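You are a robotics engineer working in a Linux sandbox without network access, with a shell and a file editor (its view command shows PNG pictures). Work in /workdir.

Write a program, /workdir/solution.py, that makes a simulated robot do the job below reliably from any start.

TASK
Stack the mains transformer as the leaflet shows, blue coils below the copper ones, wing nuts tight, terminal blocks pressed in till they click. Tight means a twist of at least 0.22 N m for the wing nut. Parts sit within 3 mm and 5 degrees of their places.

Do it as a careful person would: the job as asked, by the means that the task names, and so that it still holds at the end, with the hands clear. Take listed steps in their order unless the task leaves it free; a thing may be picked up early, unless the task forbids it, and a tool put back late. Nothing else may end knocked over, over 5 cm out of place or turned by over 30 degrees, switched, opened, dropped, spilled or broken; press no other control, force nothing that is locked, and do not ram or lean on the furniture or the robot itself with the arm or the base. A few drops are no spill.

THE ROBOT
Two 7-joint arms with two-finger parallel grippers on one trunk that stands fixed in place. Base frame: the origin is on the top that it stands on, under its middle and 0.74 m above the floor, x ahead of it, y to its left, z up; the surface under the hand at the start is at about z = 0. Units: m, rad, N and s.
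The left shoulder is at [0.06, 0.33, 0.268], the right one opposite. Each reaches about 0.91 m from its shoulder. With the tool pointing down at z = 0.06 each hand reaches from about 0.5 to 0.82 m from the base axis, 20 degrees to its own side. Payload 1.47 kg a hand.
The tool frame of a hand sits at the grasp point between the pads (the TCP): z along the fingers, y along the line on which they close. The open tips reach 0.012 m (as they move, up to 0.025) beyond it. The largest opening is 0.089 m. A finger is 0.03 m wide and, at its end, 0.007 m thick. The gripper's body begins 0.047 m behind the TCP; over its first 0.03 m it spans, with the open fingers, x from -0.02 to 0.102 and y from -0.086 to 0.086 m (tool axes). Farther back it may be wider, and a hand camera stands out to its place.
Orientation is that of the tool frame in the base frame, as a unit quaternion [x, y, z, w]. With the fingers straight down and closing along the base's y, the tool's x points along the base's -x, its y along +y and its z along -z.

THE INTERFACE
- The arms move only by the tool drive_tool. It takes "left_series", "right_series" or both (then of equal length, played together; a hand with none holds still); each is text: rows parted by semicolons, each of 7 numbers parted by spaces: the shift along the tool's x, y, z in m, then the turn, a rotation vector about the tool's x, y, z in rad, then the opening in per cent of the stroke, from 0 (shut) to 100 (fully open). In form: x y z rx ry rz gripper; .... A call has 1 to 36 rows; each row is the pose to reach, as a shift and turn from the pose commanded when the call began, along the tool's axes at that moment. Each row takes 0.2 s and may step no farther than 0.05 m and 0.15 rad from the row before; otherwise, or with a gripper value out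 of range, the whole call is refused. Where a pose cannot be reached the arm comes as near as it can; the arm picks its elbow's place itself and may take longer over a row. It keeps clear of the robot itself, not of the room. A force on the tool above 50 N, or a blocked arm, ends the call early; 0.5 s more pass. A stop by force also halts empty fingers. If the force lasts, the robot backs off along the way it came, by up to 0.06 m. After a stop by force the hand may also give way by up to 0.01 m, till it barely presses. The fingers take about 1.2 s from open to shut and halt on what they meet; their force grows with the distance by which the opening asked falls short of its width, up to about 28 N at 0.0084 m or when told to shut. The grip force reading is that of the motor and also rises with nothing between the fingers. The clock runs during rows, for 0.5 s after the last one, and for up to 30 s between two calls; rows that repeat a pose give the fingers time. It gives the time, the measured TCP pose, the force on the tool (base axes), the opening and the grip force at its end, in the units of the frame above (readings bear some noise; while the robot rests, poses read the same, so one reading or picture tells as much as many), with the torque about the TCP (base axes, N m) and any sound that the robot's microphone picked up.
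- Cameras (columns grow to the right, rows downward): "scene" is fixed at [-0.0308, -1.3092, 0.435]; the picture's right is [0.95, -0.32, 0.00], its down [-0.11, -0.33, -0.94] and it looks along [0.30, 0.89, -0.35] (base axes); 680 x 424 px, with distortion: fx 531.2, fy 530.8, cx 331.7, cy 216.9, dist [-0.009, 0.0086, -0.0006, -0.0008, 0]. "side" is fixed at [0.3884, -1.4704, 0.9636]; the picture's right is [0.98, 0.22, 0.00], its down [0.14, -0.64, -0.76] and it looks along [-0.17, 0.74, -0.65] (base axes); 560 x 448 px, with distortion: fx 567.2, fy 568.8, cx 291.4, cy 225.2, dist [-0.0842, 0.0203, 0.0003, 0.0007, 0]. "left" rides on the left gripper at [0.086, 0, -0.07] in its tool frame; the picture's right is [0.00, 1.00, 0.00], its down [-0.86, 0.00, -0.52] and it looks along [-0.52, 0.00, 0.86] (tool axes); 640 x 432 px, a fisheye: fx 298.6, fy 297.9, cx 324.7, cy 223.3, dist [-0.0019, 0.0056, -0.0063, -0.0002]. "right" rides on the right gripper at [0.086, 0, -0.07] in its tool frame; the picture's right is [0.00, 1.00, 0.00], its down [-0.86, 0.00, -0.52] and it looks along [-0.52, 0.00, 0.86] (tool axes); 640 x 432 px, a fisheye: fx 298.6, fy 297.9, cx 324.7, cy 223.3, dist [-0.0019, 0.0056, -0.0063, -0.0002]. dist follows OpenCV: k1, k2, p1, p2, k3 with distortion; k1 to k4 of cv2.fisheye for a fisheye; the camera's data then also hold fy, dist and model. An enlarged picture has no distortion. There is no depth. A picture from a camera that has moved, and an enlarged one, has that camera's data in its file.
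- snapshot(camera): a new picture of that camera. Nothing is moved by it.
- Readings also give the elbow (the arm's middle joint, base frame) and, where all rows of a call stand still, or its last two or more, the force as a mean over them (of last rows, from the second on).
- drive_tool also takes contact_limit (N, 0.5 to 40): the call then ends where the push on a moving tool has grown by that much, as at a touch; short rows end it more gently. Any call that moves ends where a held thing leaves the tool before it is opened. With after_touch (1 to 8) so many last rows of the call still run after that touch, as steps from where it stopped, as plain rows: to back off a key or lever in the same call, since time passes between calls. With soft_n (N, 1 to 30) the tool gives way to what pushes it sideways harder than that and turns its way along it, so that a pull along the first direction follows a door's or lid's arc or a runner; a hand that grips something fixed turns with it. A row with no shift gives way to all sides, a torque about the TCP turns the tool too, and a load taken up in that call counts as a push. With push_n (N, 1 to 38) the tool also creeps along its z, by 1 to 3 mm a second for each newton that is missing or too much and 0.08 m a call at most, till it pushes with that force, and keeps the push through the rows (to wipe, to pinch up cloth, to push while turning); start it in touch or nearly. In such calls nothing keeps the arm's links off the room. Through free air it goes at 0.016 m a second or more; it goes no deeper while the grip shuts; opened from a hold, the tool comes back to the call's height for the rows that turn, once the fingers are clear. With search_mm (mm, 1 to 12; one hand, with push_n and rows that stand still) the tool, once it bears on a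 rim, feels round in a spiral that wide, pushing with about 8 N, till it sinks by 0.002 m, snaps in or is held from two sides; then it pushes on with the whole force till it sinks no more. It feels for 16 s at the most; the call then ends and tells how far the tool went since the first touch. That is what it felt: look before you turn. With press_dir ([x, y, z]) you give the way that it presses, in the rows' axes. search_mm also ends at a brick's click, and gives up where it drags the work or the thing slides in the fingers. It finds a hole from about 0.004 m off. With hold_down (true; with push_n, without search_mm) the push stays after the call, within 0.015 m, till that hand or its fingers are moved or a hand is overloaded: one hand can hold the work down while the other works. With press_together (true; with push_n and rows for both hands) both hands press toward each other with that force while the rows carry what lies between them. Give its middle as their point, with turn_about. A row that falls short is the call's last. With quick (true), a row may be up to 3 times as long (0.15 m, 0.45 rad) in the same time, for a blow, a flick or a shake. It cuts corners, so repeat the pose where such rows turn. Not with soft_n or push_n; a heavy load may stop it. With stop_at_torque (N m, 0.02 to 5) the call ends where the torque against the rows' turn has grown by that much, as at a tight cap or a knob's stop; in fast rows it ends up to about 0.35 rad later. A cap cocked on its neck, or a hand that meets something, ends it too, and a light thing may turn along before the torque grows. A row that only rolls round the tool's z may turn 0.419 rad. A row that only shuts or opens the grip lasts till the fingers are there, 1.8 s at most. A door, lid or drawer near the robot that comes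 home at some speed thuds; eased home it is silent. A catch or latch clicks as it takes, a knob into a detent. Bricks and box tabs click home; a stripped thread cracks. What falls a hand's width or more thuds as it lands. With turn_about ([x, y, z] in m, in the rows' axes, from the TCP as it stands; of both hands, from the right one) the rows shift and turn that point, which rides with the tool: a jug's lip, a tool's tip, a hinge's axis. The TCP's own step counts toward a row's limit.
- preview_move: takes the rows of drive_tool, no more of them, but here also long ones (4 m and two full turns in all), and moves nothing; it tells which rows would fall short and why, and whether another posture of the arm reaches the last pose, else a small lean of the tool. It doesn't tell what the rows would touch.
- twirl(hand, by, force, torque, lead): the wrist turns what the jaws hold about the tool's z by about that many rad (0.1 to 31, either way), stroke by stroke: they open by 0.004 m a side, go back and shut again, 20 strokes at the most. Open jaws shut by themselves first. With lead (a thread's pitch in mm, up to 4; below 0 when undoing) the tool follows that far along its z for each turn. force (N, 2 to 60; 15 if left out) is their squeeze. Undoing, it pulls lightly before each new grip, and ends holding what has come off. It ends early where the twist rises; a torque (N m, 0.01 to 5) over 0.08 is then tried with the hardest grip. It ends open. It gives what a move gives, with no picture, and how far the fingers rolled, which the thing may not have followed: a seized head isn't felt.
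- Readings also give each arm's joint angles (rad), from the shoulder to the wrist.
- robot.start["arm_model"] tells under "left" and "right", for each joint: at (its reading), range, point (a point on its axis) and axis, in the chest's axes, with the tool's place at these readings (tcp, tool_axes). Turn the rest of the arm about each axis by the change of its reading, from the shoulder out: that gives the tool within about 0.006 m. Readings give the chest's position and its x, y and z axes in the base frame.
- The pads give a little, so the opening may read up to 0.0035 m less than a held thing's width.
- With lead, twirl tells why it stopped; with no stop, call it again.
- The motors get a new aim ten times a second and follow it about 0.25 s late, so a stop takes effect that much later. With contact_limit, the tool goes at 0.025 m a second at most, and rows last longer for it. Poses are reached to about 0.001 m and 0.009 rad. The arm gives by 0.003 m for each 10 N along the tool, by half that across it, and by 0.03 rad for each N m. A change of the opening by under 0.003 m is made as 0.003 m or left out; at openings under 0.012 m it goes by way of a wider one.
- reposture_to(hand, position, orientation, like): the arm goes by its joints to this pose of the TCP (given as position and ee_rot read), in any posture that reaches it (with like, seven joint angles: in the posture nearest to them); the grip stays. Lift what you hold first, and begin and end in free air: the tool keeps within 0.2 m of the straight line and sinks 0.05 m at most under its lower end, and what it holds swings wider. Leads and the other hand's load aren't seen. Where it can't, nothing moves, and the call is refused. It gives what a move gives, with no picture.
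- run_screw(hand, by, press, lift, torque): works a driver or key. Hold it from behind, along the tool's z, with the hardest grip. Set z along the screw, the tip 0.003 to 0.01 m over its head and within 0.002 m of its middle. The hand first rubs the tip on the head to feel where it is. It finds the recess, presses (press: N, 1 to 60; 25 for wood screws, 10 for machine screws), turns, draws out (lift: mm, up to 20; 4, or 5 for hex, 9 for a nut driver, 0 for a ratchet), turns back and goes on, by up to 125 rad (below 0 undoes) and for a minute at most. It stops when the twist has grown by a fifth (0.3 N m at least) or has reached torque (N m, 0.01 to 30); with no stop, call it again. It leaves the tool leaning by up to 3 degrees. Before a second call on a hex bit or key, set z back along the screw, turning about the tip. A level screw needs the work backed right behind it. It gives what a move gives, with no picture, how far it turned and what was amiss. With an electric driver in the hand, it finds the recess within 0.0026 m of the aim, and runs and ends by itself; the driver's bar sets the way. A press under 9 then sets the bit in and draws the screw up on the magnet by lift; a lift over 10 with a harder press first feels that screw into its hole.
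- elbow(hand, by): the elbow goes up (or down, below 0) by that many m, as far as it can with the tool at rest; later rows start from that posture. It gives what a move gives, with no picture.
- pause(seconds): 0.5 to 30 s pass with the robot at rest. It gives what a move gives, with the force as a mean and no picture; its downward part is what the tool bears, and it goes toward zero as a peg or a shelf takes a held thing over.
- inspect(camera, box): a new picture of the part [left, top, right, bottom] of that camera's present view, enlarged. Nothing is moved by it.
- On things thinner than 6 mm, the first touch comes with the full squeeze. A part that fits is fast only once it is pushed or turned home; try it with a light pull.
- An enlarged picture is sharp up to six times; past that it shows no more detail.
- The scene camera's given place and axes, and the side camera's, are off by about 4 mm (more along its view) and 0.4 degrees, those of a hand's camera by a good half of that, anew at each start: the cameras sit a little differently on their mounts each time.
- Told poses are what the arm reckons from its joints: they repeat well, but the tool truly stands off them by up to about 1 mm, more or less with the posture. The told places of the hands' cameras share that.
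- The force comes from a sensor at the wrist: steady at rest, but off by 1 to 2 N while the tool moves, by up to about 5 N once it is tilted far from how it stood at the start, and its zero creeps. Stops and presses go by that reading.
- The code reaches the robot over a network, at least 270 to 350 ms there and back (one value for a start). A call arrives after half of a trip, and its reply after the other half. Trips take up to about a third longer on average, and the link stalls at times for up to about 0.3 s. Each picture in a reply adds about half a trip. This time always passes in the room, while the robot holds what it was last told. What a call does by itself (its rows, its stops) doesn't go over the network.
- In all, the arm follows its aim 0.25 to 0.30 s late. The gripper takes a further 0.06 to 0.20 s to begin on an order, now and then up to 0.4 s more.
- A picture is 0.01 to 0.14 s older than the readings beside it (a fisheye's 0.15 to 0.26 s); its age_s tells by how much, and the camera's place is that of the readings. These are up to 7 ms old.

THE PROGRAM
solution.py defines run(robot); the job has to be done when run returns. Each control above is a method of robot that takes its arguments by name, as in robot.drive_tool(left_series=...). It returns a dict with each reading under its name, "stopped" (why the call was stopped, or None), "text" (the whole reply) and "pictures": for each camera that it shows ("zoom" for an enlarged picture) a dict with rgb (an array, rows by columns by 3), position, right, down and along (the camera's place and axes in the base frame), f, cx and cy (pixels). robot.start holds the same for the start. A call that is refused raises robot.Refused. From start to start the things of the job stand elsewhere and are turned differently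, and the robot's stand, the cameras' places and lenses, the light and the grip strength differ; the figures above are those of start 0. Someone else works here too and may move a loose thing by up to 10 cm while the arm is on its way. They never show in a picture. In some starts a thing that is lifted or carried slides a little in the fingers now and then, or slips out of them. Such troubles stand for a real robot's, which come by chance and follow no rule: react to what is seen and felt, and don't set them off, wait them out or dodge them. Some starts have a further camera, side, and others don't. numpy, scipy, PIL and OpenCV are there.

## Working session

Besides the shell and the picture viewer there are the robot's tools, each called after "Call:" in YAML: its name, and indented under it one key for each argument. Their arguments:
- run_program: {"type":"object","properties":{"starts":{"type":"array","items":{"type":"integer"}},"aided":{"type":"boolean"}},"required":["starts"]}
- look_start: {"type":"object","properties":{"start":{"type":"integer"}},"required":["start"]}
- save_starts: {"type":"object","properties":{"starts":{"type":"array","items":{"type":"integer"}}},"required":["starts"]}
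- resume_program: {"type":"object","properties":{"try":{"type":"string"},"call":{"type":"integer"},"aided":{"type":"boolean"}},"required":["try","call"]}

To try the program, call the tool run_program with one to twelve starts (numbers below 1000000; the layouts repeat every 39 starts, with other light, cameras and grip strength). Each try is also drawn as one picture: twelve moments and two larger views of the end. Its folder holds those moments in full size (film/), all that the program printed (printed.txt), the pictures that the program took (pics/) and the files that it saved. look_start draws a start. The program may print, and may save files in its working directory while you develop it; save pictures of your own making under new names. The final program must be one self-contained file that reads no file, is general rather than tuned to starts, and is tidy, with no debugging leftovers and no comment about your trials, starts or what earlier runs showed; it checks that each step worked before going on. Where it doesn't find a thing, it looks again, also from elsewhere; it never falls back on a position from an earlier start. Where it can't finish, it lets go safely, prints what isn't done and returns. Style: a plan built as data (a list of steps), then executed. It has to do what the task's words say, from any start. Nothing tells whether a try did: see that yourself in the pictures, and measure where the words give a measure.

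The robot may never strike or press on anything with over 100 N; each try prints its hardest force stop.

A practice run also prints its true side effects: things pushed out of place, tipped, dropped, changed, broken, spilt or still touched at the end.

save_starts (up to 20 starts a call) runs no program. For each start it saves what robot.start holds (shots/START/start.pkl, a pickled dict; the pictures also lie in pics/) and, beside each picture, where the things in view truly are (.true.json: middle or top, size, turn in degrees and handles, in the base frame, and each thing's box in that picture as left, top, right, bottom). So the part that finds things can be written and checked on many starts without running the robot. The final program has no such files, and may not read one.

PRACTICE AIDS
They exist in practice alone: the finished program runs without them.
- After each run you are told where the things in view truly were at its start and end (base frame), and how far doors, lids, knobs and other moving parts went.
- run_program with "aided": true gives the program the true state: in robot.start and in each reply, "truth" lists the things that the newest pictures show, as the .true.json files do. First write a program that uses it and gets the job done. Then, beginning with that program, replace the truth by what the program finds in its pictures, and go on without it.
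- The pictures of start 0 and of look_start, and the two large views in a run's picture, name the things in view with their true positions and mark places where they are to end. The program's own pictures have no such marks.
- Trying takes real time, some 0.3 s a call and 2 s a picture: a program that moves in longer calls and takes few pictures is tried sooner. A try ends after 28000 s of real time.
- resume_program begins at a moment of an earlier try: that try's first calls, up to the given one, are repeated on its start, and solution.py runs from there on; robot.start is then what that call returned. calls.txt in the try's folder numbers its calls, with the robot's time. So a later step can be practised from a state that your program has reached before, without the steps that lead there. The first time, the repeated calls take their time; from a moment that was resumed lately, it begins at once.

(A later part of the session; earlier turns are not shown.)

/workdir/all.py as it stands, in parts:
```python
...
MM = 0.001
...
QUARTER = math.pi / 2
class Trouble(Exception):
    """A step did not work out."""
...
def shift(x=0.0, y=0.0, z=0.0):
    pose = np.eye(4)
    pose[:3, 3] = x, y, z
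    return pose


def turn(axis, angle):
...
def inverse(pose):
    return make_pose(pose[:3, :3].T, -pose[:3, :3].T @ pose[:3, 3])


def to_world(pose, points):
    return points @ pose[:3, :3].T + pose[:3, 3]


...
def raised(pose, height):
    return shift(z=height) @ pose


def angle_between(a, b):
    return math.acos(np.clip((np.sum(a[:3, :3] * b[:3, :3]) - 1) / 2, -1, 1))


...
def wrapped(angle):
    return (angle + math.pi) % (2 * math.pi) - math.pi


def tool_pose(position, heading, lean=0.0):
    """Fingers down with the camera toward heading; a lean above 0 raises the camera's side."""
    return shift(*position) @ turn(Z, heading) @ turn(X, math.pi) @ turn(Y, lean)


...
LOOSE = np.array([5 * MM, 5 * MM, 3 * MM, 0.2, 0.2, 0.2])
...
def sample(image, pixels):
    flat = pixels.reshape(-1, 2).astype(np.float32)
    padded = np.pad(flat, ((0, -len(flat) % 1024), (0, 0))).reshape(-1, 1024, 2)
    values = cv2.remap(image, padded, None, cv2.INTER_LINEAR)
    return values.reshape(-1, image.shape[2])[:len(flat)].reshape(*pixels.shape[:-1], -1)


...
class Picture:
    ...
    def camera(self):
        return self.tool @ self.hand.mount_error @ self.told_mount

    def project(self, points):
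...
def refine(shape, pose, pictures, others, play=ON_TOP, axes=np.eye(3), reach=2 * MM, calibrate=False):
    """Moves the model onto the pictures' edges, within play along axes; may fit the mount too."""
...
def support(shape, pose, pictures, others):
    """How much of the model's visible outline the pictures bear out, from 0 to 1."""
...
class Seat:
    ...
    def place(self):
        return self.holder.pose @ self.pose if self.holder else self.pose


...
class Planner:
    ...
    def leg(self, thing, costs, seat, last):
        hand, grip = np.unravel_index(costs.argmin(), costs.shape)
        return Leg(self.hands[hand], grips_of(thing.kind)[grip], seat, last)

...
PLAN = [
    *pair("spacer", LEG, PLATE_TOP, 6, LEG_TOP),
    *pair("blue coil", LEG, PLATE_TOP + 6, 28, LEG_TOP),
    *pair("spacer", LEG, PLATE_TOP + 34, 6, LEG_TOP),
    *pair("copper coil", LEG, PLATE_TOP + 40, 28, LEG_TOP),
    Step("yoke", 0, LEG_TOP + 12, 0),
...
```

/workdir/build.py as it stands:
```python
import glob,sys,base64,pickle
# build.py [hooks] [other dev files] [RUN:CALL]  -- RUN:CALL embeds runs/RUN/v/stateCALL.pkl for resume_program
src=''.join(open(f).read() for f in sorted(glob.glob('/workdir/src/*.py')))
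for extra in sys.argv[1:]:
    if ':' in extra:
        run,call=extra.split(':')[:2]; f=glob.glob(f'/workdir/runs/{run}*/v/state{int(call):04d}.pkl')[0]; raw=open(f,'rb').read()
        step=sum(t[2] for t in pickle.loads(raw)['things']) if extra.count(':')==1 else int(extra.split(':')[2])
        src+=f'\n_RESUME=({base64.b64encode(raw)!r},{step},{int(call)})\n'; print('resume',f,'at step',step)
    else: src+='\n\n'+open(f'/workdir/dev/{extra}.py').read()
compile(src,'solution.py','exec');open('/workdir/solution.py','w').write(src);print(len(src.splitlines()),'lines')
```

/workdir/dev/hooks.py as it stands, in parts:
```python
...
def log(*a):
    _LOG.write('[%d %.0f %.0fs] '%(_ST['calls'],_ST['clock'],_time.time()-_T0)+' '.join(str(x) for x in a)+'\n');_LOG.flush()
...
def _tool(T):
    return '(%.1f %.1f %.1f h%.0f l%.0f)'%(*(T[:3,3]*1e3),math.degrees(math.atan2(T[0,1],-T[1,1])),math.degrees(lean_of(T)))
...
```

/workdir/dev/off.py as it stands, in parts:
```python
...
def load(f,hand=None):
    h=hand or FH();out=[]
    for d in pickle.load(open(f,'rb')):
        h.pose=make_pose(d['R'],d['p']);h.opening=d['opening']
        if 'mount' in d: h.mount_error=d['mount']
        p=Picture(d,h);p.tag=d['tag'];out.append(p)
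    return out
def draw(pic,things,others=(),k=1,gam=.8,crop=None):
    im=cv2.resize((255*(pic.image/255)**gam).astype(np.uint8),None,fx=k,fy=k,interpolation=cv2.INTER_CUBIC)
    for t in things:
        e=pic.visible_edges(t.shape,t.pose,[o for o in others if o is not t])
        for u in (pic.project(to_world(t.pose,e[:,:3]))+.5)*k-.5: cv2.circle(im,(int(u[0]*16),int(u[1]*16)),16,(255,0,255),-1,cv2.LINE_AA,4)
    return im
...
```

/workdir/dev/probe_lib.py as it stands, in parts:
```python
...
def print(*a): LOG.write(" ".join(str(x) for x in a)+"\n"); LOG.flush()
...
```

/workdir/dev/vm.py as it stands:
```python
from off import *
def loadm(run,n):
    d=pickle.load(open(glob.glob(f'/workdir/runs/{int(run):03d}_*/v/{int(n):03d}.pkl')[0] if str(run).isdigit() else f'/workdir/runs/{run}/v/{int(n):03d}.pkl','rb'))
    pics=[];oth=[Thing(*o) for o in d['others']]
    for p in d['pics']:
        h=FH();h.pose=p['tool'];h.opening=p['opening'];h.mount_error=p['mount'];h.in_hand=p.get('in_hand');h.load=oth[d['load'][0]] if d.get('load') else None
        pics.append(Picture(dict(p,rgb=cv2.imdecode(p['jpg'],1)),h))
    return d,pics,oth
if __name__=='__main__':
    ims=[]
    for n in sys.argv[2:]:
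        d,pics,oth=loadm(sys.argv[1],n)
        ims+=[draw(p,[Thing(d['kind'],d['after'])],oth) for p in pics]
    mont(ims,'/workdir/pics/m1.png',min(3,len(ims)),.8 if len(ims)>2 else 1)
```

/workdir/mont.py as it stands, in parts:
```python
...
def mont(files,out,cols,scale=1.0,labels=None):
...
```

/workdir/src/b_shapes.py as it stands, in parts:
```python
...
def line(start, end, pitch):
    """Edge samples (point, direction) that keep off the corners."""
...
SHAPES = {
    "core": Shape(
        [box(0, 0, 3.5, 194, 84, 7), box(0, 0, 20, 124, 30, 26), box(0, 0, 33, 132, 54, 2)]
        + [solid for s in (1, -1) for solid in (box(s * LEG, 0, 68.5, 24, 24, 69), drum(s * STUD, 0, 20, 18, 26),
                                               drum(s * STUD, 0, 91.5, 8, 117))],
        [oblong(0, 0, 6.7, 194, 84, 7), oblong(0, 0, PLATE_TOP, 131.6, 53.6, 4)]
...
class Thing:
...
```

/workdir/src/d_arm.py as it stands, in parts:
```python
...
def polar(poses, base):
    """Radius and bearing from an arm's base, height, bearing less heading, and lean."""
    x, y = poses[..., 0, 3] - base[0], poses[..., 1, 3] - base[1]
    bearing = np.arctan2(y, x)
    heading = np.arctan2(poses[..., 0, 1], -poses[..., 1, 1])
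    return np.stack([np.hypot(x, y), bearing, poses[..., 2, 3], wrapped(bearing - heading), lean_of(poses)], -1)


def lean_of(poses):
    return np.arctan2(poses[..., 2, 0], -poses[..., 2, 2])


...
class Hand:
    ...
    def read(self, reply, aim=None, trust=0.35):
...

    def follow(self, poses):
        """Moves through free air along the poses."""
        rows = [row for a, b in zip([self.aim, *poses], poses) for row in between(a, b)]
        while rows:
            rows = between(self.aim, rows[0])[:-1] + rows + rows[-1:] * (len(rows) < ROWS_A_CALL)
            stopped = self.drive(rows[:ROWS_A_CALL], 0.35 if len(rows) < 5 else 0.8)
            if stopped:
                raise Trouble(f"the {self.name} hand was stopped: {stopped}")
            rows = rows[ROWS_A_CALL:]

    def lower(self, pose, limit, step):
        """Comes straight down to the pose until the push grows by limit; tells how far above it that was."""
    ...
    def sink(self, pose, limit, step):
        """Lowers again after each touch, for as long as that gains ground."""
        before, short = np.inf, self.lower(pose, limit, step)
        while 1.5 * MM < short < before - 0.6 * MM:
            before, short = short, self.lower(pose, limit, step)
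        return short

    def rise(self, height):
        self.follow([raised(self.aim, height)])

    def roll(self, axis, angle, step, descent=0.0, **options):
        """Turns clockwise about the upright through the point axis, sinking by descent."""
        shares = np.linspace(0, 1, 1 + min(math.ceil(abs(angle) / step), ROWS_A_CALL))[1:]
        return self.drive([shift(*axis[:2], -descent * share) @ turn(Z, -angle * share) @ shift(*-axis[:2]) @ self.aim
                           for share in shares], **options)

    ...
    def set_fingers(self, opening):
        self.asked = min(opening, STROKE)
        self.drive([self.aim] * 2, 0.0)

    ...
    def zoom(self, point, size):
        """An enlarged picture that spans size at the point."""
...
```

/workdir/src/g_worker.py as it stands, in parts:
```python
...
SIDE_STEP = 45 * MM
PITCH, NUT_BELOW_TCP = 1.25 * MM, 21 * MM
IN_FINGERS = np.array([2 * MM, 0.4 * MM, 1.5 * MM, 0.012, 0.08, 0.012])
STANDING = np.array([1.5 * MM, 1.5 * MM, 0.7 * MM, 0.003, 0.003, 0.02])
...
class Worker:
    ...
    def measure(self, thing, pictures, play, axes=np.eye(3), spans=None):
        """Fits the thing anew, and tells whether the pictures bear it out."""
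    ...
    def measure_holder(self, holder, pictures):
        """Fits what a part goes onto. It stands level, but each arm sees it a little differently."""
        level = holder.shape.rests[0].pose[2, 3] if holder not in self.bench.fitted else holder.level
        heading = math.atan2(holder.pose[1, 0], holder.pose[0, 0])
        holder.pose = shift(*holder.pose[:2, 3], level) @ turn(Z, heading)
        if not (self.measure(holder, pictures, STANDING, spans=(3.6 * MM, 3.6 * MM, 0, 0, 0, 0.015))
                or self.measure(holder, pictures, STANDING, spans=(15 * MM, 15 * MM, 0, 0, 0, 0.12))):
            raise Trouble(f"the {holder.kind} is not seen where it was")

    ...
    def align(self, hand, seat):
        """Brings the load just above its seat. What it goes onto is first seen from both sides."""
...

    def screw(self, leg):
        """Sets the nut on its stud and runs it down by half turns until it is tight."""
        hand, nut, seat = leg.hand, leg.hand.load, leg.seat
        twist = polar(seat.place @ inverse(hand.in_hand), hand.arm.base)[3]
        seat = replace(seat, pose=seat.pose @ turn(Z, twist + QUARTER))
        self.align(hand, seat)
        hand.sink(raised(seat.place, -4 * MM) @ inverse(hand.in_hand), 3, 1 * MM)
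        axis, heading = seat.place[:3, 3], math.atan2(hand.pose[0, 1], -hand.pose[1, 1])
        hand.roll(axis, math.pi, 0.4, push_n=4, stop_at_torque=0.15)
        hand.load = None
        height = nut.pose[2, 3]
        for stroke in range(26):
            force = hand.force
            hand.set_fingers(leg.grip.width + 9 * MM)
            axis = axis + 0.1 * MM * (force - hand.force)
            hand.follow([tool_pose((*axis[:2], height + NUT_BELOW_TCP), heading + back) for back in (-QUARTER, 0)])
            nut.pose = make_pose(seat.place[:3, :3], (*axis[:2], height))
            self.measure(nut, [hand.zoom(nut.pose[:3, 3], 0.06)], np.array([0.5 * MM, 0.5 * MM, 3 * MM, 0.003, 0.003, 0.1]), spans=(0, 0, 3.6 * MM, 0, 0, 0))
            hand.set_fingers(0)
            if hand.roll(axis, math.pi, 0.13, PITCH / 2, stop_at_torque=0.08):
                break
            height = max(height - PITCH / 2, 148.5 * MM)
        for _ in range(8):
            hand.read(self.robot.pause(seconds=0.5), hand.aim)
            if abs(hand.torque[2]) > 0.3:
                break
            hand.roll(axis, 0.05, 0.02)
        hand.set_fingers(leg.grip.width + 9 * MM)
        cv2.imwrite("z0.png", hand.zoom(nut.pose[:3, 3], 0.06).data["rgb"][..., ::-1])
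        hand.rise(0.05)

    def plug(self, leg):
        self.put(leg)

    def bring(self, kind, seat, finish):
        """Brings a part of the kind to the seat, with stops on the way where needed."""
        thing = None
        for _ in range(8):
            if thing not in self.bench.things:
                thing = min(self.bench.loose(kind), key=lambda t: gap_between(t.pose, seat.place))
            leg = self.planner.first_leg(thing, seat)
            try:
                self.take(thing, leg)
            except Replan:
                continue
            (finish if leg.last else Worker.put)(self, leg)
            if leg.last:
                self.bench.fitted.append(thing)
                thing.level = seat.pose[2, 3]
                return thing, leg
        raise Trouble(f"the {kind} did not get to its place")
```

```bash
cd /workdir && cat runs/021_start1/log.txt | sed 's/q3.*q7//' | cut -c1-150 | head -n 40; python3 -c "
import cv2,numpy as np
cv2.imwrite('pics/m1.png',np.hstack([cv2.resize(cv2.imread(f'runs/021_start1/z{i}.png'),(400,400)) for i in (0,1)]))"
```

```text
[2 1104 309s]    . drive r 14  (458.4 -146.0 176.9 h177 l0) op 48.5 g0 F [0.3, 0.2, 0.7] Tz 0.0  -2.0  
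[3 1106 311s]    . drive r 2  (458.4 -145.9 176.6 h177 l0) op 3.5 g22 F [0.6, 1.2, 0.6] Tz -0.06  -2.0  
[5 1108 316s]    . drive r 2  (458.4 -145.9 176.6 h172 l0) op 3.5 g21 F [0.5, -0.3, 0.9] Tz 0.23  -1.9  
[6 1109 318s]    . drive r 2  (458.4 -145.9 176.6 h166 l0) op 3.5 g22 F [0.0, -0.4, 1.1] Tz 0.34  -1.9  
[7 1111 321s]    . drive r 2  (458.4 -146.0 176.6 h160 l0) op 3.5 g22 F [1.3, 0.0, 0.8] Tz 0.39  -1.8  
[8 1112 325s]    . drive r 2  (458.4 -146.0 176.6 h155 l0) op 4.0 g22 F [0.2, -0.8, 1.5] Tz 0.55  -1.7  
[9 1114 330s]    . pause r  {'seconds': 1.0} (458.4 -146.0 176.6 h154 l0) op 3.5 g22 F [0.1, -0.3, 0.7] Tz 0.42  -1.7  
[10 1115 333s]    . drive r 2  (458.4 -146.0 176.6 h149 l0) op 4.7 g22 F [1.4, 0.0, 0.5] Tz 0.59  -1.6  
[11 1116 337s]    . drive r 2  (458.3 -146.0 176.7 h144 l0) op 6.0 g23 F [0.9, -0.6, 0.7] Tz 0.71  -1.5  
[12 1118 340s]    . drive r 2  (458.2 -145.9 176.8 h138 l0) op 7.3 g23 F [0.7, -0.4, 1.3] Tz 0.71  -1.4  
[13 1119 343s]    . drive r 2  (458.2 -145.9 176.9 h132 l0) op 9.2 g24 F [0.2, -0.4, 1.2] Tz 0.77  -1.3  
[14 1121 347s]    . pause r  {'seconds': 1.0} (458.1 -145.9 176.9 h132 l0) op 8.8 g24 F [0.6, -0.3, 1.0] Tz 0.69  -1.3  
[15 1122 350s]    . drive r 2  (457.9 -145.7 177.0 h127 l0) op 11.2 g24 F [-0.1, 0.1, 1.4] Tz 0.84  -1.3  
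[16 1123 353s]    . drive r 2  (458.0 -145.8 177.0 h121 l0) op 13.2 g24 F [0.7, 0.3, 1.1] Tz 0.86  -1.2  
[17 1124 356s]    . drive r 2  (458.0 -145.8 177.0 h115 l0) op 14.7 g24 F [0.5, -0.3, 1.2] Tz 0.94  -1.1  
[18 1126 359s]    . drive r 2  (458.0 -145.7 177.4 h110 l0) op 16.8 g24 F [0.5, 1.9, 0.6] Tz 1.01  -1.0  
[19 1127 363s]    . pause r  {'seconds': 1.0} (458.1 -145.8 177.4 h109 l0) op 16.5 g24 F [0.7, 3.0, 0.7] Tz 0.77  -1.0  
[20 1129 366s]    . drive r 2  (457.9 -145.6 177.3 h104 l0) op 18.0 g24 F [1.9, 3.1, 0.8] Tz 1.05  -0.9  
[21 1130 369s]    . drive r 2  (457.6 -145.4 177.4 h99 l0) op 19.5 g24 F [1.5, 2.7, 0.6] Tz 1.11  -0.9  
[23 1132 373s]    . drive r 2  (457.8 -146.4 176.8 h96 l-0) op 47.5 g0 F [0.3, 0.1, 0.8] Tz 0.0  -0.8  
[24 1134 373s]    . drive r 2  (457.2 -146.1 216.4 h96 l0) op 47.5 g0 F [0.2, 0.1, 0.7] Tz -0.01  -0.8  
```

View /workdir/pics/m1.png

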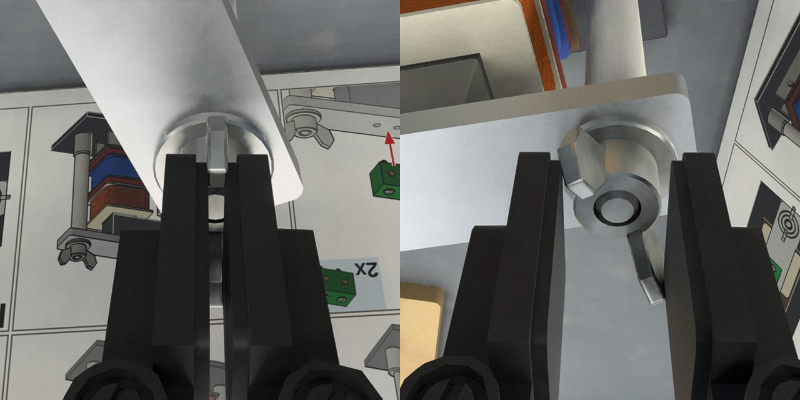

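```bash
cd /workdir && python3 - <<'E'
p='src/g_worker.py';s=open(p).read()
old=s[s.index("    def screw(self, leg):"):s.index("    def plug(self")]
new='''    def screw(self, leg):
        """Starts the nut on its stud, then runs it down by half turns, pinching the wings' faces."""
        hand, nut, seat = leg.hand, leg.hand.load, leg.seat
        twist = polar(seat.place @ inverse(hand.in_hand), hand.arm.base)[3]
        seat = replace(seat, pose=seat.pose @ turn(Z, twist - STROKE_START))
        self.align(hand, seat)
        hand.sink(raised(seat.place, -4 * MM) @ inverse(hand.in_hand), 3, 1 * MM)
        axis, heading = seat.place[:3, 3], heading_of(hand.pose)
        hand.roll(axis, 1.5 * math.pi, 0.4, push_n=4, stop_at_torque=0.15)
        hand.load, nut.pose = None, shift(*axis[:2], nut.pose[2, 3]) @ turn(Z, heading_of(hand.pose) + QUARTER)
        for stroke in range(24):
            force = hand.force
            hand.set_fingers(WING_ROOM)
            if stroke % 4 == 0:
                self.measure_nut(hand, nut)
            axis = axis + 0.1 * MM * (force - hand.force)
            middle = (*axis[:2], nut.pose[2, 3] + WINGS_BELOW_TCP)
            hand.follow([tool_pose(middle, heading - back) for back in (math.pi, QUARTER, 0)], FAST_ROLL)
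            hand.set_fingers(0)
            stopped = hand.roll(axis, math.pi, FAST_ROLL, PITCH / 2, stop_at_torque=0.12)
            nut.pose = shift(*axis[:2], nut.pose[2, 3] - PITCH / 2) @ turn(Z, heading_of(hand.pose))
            if stopped:
                break
        for _ in range(10):
            if hand.torque[Z] > TIGHT:
                break
            hand.roll(axis, 0.08, 0.04)
        nut.pose = shift(*nut.pose[:3, 3]) @ turn(Z, heading_of(hand.pose))
        hand.set_fingers(WING_ROOM)
        hand.follow([raised(hand.aim, 20 * MM), raised(hand.aim, 20 * MM) @ turn(Z, -QUARTER)])
        self.measure_nut(hand, nut)
        hand.rise(0.03)

    def measure_nut(self, hand, nut):
        self.measure(nut, [hand.zoom(nut.pose[:3, 3], 0.06)], ON_STUD, spans=(0, 0, 3.6 * MM, 0, 0, 0))

'''
s=s.replace(old,new)
s=s.replace("PITCH, NUT_BELOW_TCP = 1.25 * MM, 21 * MM\n","""ON_STUD = np.array([0.5 * MM, 0.5 * MM, 3 * MM, 0.003, 0.003, 0.1])
PITCH, WINGS_BELOW_TCP, WING_ROOM = 1.25 * MM, 28.2 * MM, 48 * MM
STROKE_START, FAST_ROLL, TIGHT = -2.2, 0.4, 0.36
""")
s=s.replace('''                self.bench.fitted.append(thing)
''','''                self.bench.fitted.append(thing)
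                thing.pose = seat.place if kind != "nut" else thing.pose
''')
s=s.replace('''        heading = math.atan2(holder.pose[1, 0], holder.pose[0, 0])
''','''        heading = math.atan2(holder.pose[1, 0], holder.pose[0, 0])
''')
open(p,'w').write(s)
p='src/d_arm.py';s=open(p).read()
s=s.replace('''    heading = np.arctan2(poses[..., 0, 1], -poses[..., 1, 1])
    return np.stack([np.hypot(x, y), bearing, poses[..., 2, 3], wrapped(bearing - heading), lean_of(poses)], -1)
''','''    twist = wrapped(bearing - heading_of(poses))
    return np.stack([np.hypot(x, y), bearing, poses[..., 2, 3], twist, lean_of(poses)], -1)


def heading_of(poses):
    return np.arctan2(poses[..., 0, 1], -poses[..., 1, 1])
''')
s=s.replace("def follow(self, poses):","def follow(self, poses):")
open(p,'w').write(s)
s=open('src/g_worker.py').read()
s=s.replace('''            middle = (*axis[:2], nut.pose[2, 3] + WINGS_BELOW_TCP)
            hand.follow([tool_pose(middle, heading - back) for back in (math.pi, QUARTER, 0)], FAST_ROLL)
''','''            back = (heading - heading_of(hand.pose) - 1) % (2 * math.pi) + 1
            hand.follow([tool_pose((*axis[:2], nut.pose[2, 3] + WINGS_BELOW_TCP), heading - back)])
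            hand.roll(axis, -back, FAST_ROLL)
''')
open('src/g_worker.py','w').write(s)
E
cat > dev/x4.py <<'E'
def _plug(w,leg):
    h,seat=leg.hand,leg.seat
    w.align(h,seat)
    def pic(n):
        z=h.zoom(h.load.pose[:3,3],0.07);cv2.imwrite(f'z{n}.png',z.data['rgb'][...,::-1])
    pic(0)
    tool=seat.place@inverse(h.in_hand);log('SEAT TOOL',_tool(tool))
    h.lower(raised(tool,-1*MM),3,0.5*MM);pic(1)
    h.lower(raised(tool,-1*MM),6,0.5*MM);pic(2)
    raise Trouble('end')
PLAN[16].finish=_plug
for _s in PLAN[16:]: _s.max_lean=0
E
python3 - <<'E'
import pickle,glob,numpy as np
f='/workdir/runs/020_start1/v/state0519.pkl';st=pickle.load(open(f,'rb'))
for k,p,fi,x in st['things']:
    if k in('bar','terminal'): print(k,p.round(3).tolist(),x)
E
python3 build.py hooks x4 020:519:16
```

```text
bar [[-0.942, 0.335, -0.002, 0.382], [-0.335, -0.942, 0.002, -0.174], [-0.001, 0.003, 1.0, 0.131], [0.0, 0.0, 0.0, 1.0]] {'score': 0.845097919745018, 'level': np.float64(0.131)}
terminal [[-0.783, -0.0, 0.622, 0.394], [0.622, -0.0, 0.783, -0.283], [0.0, 1.0, 0.0, 0.009], [0.0, 0.0, 0.0, 1.0]] {'score': 0.5030307808692469}
terminal [[0.976, 0.0, -0.22, 0.269], [-0.22, 0.0, -0.976, -0.606], [-0.0, 1.0, 0.0, 0.009], [0.0, 0.0, 0.0, 1.0]] {'score': 0.47228664205584475}
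resume /workdir/runs/020_start1/v/state0519.pkl at step 16
1692 lines
```

Call:
resume_program:
  try: "020_start1"
  call: 519

```text
start 1: the program ran to its end; ended at 1223 s after 66 calls; force stops 0; side effects: tx block0 is still touched; picture: runs/022_start1/film.png
truly, at the start (base frame, m): transformer core middle [0.382, -0.173, 0.075], turned -160.0 degrees; iron yoke middle [0.438, 0.223, 0.012], turned -134.0 degrees; clamp bar middle [0.215, -0.109, 0.016], turned -106.0 degrees; fibre spacer middle [0.371, 0.069, 0.02], turned -116.0 degrees; primary coil middle [0.208, 0.094, 0.014], turned 59.0 degrees; fibre spacer middle [0.333, -0.006, 0.02], turned -116.0 degrees; secondary coil middle [0.561, -0.399, 0.014], turned 38.0 degrees; stud sleeve middle [0.375, -0.37, 0.057], turned -92.0 degrees; steel washer middle [0.245, -0.365, 0.02], turned -92.0 degrees; fibre spacer middle [0.446, 0.032, 0.02], turned -116.0 degrees; primary coil middle [0.229, 0.246, 0.014], turned -28.0 degrees; fibre spacer middle [0.409, -0.043, 0.02], turned -116.0 degrees; secondary coil middle [0.147, -0.559, 0.014], turned 138.0 degrees; stud sleeve middle [0.37, -0.49, 0.057], turned -92.0 degrees; steel washer middle [0.24, -0.485, 0.02], turned -92.0 degrees; wing nut middle [0.161, -0.481, 0.008], turned -95.0 degrees
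truly, at the end (base frame, m): transformer core middle [0.381, -0.173, 0.075], turned -160.0 degrees; iron yoke middle [0.382, -0.173, 0.116], turned -160.0 degrees; clamp bar middle [0.382, -0.173, 0.132], turned 20.0 degrees; fibre spacer middle [0.346, -0.186, 0.071], turned -160.0 degrees; primary coil middle [0.417, -0.16, 0.054], turned 20.0 degrees; fibre spacer middle [0.346, -0.186, 0.037], turned 110.0 degrees; secondary coil middle [0.417, -0.16, 0.088], turned 110.0 degrees; stud sleeve middle [0.458, -0.146, 0.081], turned -50.0 degrees; steel washer middle [0.458, -0.146, 0.137], turned -57.0 degrees; fibre spacer middle [0.418, -0.16, 0.071], turned -160.0 degrees; primary coil middle [0.346, -0.186, 0.054], turned -70.0 degrees; fibre spacer middle [0.418, -0.16, 0.037], turned -160.0 degrees; secondary coil middle [0.345, -0.186, 0.088], turned -161.0 degrees; stud sleeve middle [0.306, -0.201, 0.081], turned -47.0 degrees; steel washer middle [0.305, -0.2, 0.137], turned -43.0 degrees; wing nut middle [0.161, -0.481, 0.008], turned -95.0 degrees
resumed with ['arm_model', 'chest axes', 'chest position', 'clock', 'pictures', 'stopped', 'text'] []
 = self.enter(hand, seat) if seat.rise else seat.place @ inverse(hand.in_hand)
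           ~~~~~~~~~~^^^^^^^^^^^^
  File "solution.py", line 1464, in enter
    raise Trouble(f"the {hand.load.kind} does not fit onto the {seat.holder.kind}")
<run_path>.Trouble: the terminal does not fit onto the board
```

```bash
cd /workdir && cat runs/022_start1/log.txt | grep -v "^ " | sed 's/q3.*q7//' | grep -v "drive . [0-9]*  (" | cut -c1-160 | head -n 60; ls runs/022_start1
```

```text
[521 0 8s] LEG terminal (393.7 -282.5 9.0 y141.6 t0.0) right w28 (394.6 -281.3 25.8 h-128 l-0) -> (480.0 -397.2 25.8 h90 l-0) stop cost 8.0 4.9s
[524 1116 12s]   measure#1 terminal True s0.73 (394.2 -280.7 9.0 y142.5 t0.0) moved [0.51 1.82 0.  ] 0.9deg
[526 1121 13s]    . drive r 15 {'contact_limit': 3} (394.9 -279.3 30.4 h-128 l-0) op 40.5 g0 F [0.2, 0.1, 0.8] Tz 0.0  2.4  
[527 1123 13s]    . drive r 6 {'contact_limit': 2} (394.8 -279.4 26.2 h-128 l-0) op 40.5 g0 F [0.3, 0.1, 0.7] Tz 0.01  2.3  
[529 1126 14s]  > put
[533 1136 19s]   measure#2 terminal True s0.71 (479.3 -396.0 45.3 y-0.0 t2.0) moved [0.26 0.17 1.07] 1.8deg
[536 1139 21s]   measure#3 terminal True s0.76 (480.0 -395.6 14.0 y-0.1 t0.9) moved [0.13 0.4  0.33] 0.6deg
[537 1142 22s]    . drive r 8 {'contact_limit': 3} (479.8 -398.6 26.3 h90 l2) op 28.0 g24 F [0.1, 0.2, 1.3] Tz 0.0  -1.0 stopped in row 8 (right): contact's lin
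[539 1145 25s] LEG terminal (480.0 -395.7 9.0 y0.0 t0.0) right w28 (480.0 -414.8 27.2 h90 l60) -> (360.3 -431.5 37.1 h-2 l-30) stop cost 5.8 2.4s
[542 1151 27s]   measure#4 terminal True s0.67 (480.1 -396.2 9.0 y0.2 t0.0) moved [ 0.09 -0.51  0.  ] 0.2deg
[544 1157 29s]    . drive r 15 {'contact_limit': 3} (480.2 -415.8 31.8 h90 l60) op 40.0 g0 F [0.7, 1.3, 0.4] Tz 0.08  -1.7  
[545 1159 29s]    . drive r 6 {'contact_limit': 2} (480.1 -415.6 27.4 h90 l60) op 40.0 g0 F [0.7, 1.3, 0.4] Tz 0.09  -1.7  
[547 1162 30s]  > put
[553 1173 37s]   measure#5 board True s0.93 (307.7 -427.4 0.1 y-92.4 t0.2) moved [0.58 1.79 0.05] 0.2deg
[554 1173 38s]   measure#6 terminal True s0.75 (318.2 -383.9 64.7 y-92.5 t0.3) moved [ 3.94 -0.25  1.6 ] 0.1deg
[557 1177 41s]   measure#7 terminal True s0.74 (342.3 -429.1 29.5 y-92.6 t1.6) moved [-0.41  0.06 -0.22] 1.3deg
[558 1177 42s]   measure#8 board True s0.90 (307.5 -427.3 -0.1 y-92.5 t0.1) moved [-0.15  0.04 -0.06] 0.1deg
[559 1181 43s]    . drive r 13 {'contact_limit': 6} (357.7 -429.4 43.8 h-2 l-31) op 28.0 g24 F [1.0, 0.3, 1.5] Tz 0.06  -0.5 stopped in row 10 (right): contact'
[560 1183 44s]    . drive r 8 {'contact_limit': 6} (357.7 -429.5 43.8 h-2 l-31) op 28.0 g24 F [1.0, 0.4, 1.6] Tz 0.07  -0.5 stopped in row 4 (right): contact's 
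[562 1186 45s]    . drive r 10 {'contact_limit': 6} (359.0 -429.4 43.8 h-2 l-31) op 28.0 g24 F [1.1, 0.2, 1.5] Tz 0.06  -0.5 stopped in row 6 (right): contact's
[563 1188 46s]    . drive r 8 {'contact_limit': 6} (358.8 -429.4 43.8 h-2 l-31) op 28.0 g24 F [1.0, 0.4, 1.3] Tz 0.07  -0.5 stopped in row 5 (right): contact's 
[565 1191 47s]    . drive r 10 {'contact_limit': 6} (356.6 -429.4 44.0 h-2 l-31) op 28.0 g24 F [1.1, 0.5, 1.4] Tz 0.07  -0.5 stopped in row 5 (right): contact's
[566 1193 48s]    . drive r 9 {'contact_limit': 6} (356.6 -429.4 44.0 h-3 l-31) op 28.0 g24 F [1.0, 0.6, 1.7] Tz 0.08  -0.5 stopped in row 4 (right): contact's 
[568 1196 49s]    . drive r 10 {'contact_limit': 6} (357.9 -428.3 43.8 h-2 l-31) op 28.0 g24 F [1.0, 0.4, 1.4] Tz 0.06  -0.5 stopped in row 5 (right): contact's
[569 1198 50s]    . drive r 8 {'contact_limit': 6} (357.9 -428.4 43.8 h-3 l-31) op 28.0 g23 F [0.9, 0.4, 1.5] Tz 0.07  -0.5 stopped in row 4 (right): contact's 
[571 1201 52s]    . drive r 10 {'contact_limit': 6} (357.1 -430.5 44.1 h-3 l-31) op 28.0 g24 F [1.1, 0.3, 1.5] Tz 0.07  -0.5 stopped in row 6 (right): contact's
[572 1202 52s]    . drive r 9 {'contact_limit': 6} (357.2 -430.6 44.1 h-3 l-31) op 28.0 g24 F [1.1, 0.5, 1.6] Tz 0.07  -0.5 stopped in row 4 (right): contact's 
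[574 1206 54s]    . drive r 10 {'contact_limit': 6} (358.6 -428.2 44.0 h-3 l-31) op 28.0 g24 F [1.2, 0.4, 1.4] Tz 0.06  -0.5 stopped in row 5 (right): contact's
[575 1207 54s]    . drive r 9 {'contact_limit': 6} (358.6 -428.2 44.0 h-3 l-31) op 28.0 g24 F [1.0, 0.6, 1.5] Tz 0.08  -0.5 stopped in row 5 (right): contact's 
[577 1210 56s]    . drive r 10 {'contact_limit': 6} (356.7 -428.3 44.1 h-3 l-31) op 28.0 g24 F [0.8, 0.4, 1.6] Tz 0.08  -0.5 stopped in row 6 (right): contact's
[578 1212 56s]    . drive r 9 {'contact_limit': 6} (356.9 -428.4 44.1 h-2 l-31) op 28.0 g24 F [1.1, 0.3, 1.3] Tz 0.07  -0.5 stopped in row 5 (right): contact's 
[580 1215 58s]    . drive r 10 {'contact_limit': 6} (356.8 -430.6 44.0 h-3 l-31) op 28.0 g24 F [1.0, 0.2, 1.6] Tz 0.06  -0.5 stopped in row 5 (right): contact's
[581 1217 58s]    . drive r 9 {'contact_limit': 6} (356.9 -430.6 44.0 h-2 l-31) op 28.0 g24 F [1.0, 0.4, 1.4] Tz 0.08  -0.5 stopped in row 5 (right): contact's 
[583 1220 60s]    . drive r 10 {'contact_limit': 6} (359.2 -430.9 43.7 h-3 l-31) op 28.0 g24 F [1.2, 0.5, 1.1] Tz 0.07  -0.5 stopped in row 6 (right): contact's
[584 1222 61s]    . drive r 8 {'contact_limit': 6} (358.7 -430.9 44.0 h-3 l-31) op 28.0 g24 F [0.8, 0.6, 1.6] Tz 0.07  -0.5 stopped in row 4 (right): contact's 
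[585 1223 61s] TROUBLE in put : the terminal does not fit onto the board
[585 1223 61s] Traceback (most recent call last):
<run_path>.Trouble: the terminal does not fit onto the board

[585 1223 61s] END
calls.txt
film
film.png
log.txt
pics
printed.txt
solution.py
v
```

```bash
cd /workdir/dev && rm ../pics/m1.png; python3 - <<'E'
from vm import *
ims=[]
for n in (4,5,7,8):
    d,pics,oth=loadm(22,n)
    ims+=[draw(p,[Thing(d['kind'],d['after'])],oth) for p in pics[-1:]]
mont(ims,'/workdir/pics/m1.png',2,.9)
E
```

```text
(no output)
```

View /workdir/pics/m1.png

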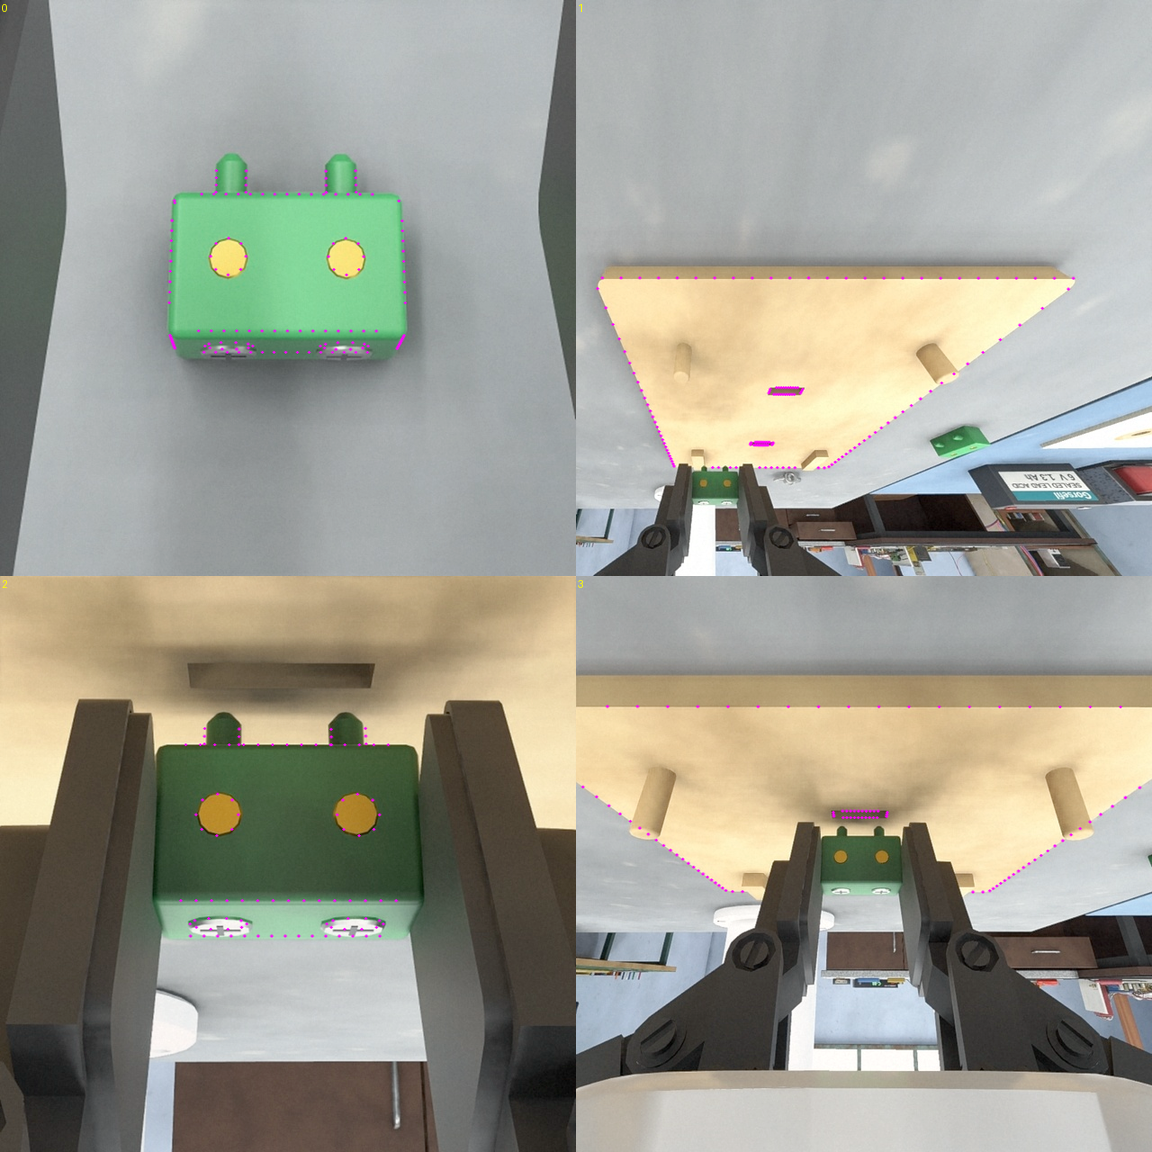

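```bash
cd /workdir/dev && rm ../pics/m1.png; python3 - <<'E'
from vm import *
from scipy import ndimage
def plane(p,frame,half=18,res=0.04):
    t=np.arange(-half,half,res)*MM
    P=np.dstack([*np.meshgrid(t,-t),np.zeros((len(t),len(t)))])
    return sample(p.image,p.project(to_world(frame,P))),t
ims=[]
for n in (4,1,7,6):
    d,pics,oth=loadm(22,n);p=pics[-1];T=d['after'] if n in(1,4) else d['before']
    F=T@turn(X,-QUARTER)@shift(z=9*MM)
    im,t=plane(p,F)
    m=(im[...,0]>im[...,2]*1.6)&(im[...,0]>im[...,1]*.95)&(im[...,0]>90)
    L,k=ndimage.label(ndimage.binary_opening(m,iterations=3))
    for i in range(1,k+1):
        ys,xs=np.nonzero(L==i)
        if 3000<len(xs)<14000: print(n,'dot x %.2f y %.2f r %.2f'%(t[0]*1e3+xs.mean()*.04,-t[0]*1e3-ys.mean()*.04,math.sqrt(len(xs)/math.pi)*.04))
    im=im.astype(np.uint8).copy()
    for v in(-14,14): cv2.line(im,(int((v+18)/.04),0),(int((v+18)/.04),899),(255,0,255),1)
    for v in(-8,8): cv2.line(im,(0,int((v+18)/.04)),(899,int((v+18)/.04)),(255,0,255),1)
    ims.append(im)
    sh=SHAPES['terminal']
    for play in (LOOSE,):
        R=refine(sh,T,[p],oth,play,reach=1*MM);print(n,'free fit moved',(R-T)[:3,3]*1e3,'%.1f deg'%math.degrees(angle_between(R,T)),'dist %.0f'%(1e3*np.linalg.norm(p.camera[:3,3]-T[:3,3])),support(sh,T,[p],oth),support(sh,R,[p],oth))
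mont(ims,'/workdir/pics/m1.png',2,.6)
E
```

```text
4 dot x -7.00 y 0.26 r 2.16
4 dot x 7.00 y 0.22 r 2.14
4 free fit moved [-0.01 -0.08  0.63] 0.2 deg dist 200 0.6558018037980857 0.6616022735646064
1 dot x -7.04 y 0.38 r 2.21
1 dot x 7.00 y 0.40 r 2.21
1 free fit moved [-0.15 -0.23  0.72] 0.5 deg dist 179 0.7094443026757641 0.714134647602227
7 dot x 6.66 y 0.54 r 2.06
7 dot x -6.78 y 0.52 r 2.07
7 free fit moved [-0.49  0.06 -0.23] 1.2 deg dist 128 0.7484597921967233 0.7405609431061683
6 dot x 7.20 y 0.28 r 2.11
6 dot x -6.78 y 0.27 r 2.13
6 free fit moved [ 3.73 -0.12  1.31] 1.9 deg dist 133 0.5531461870617205 0.719129136178836
```

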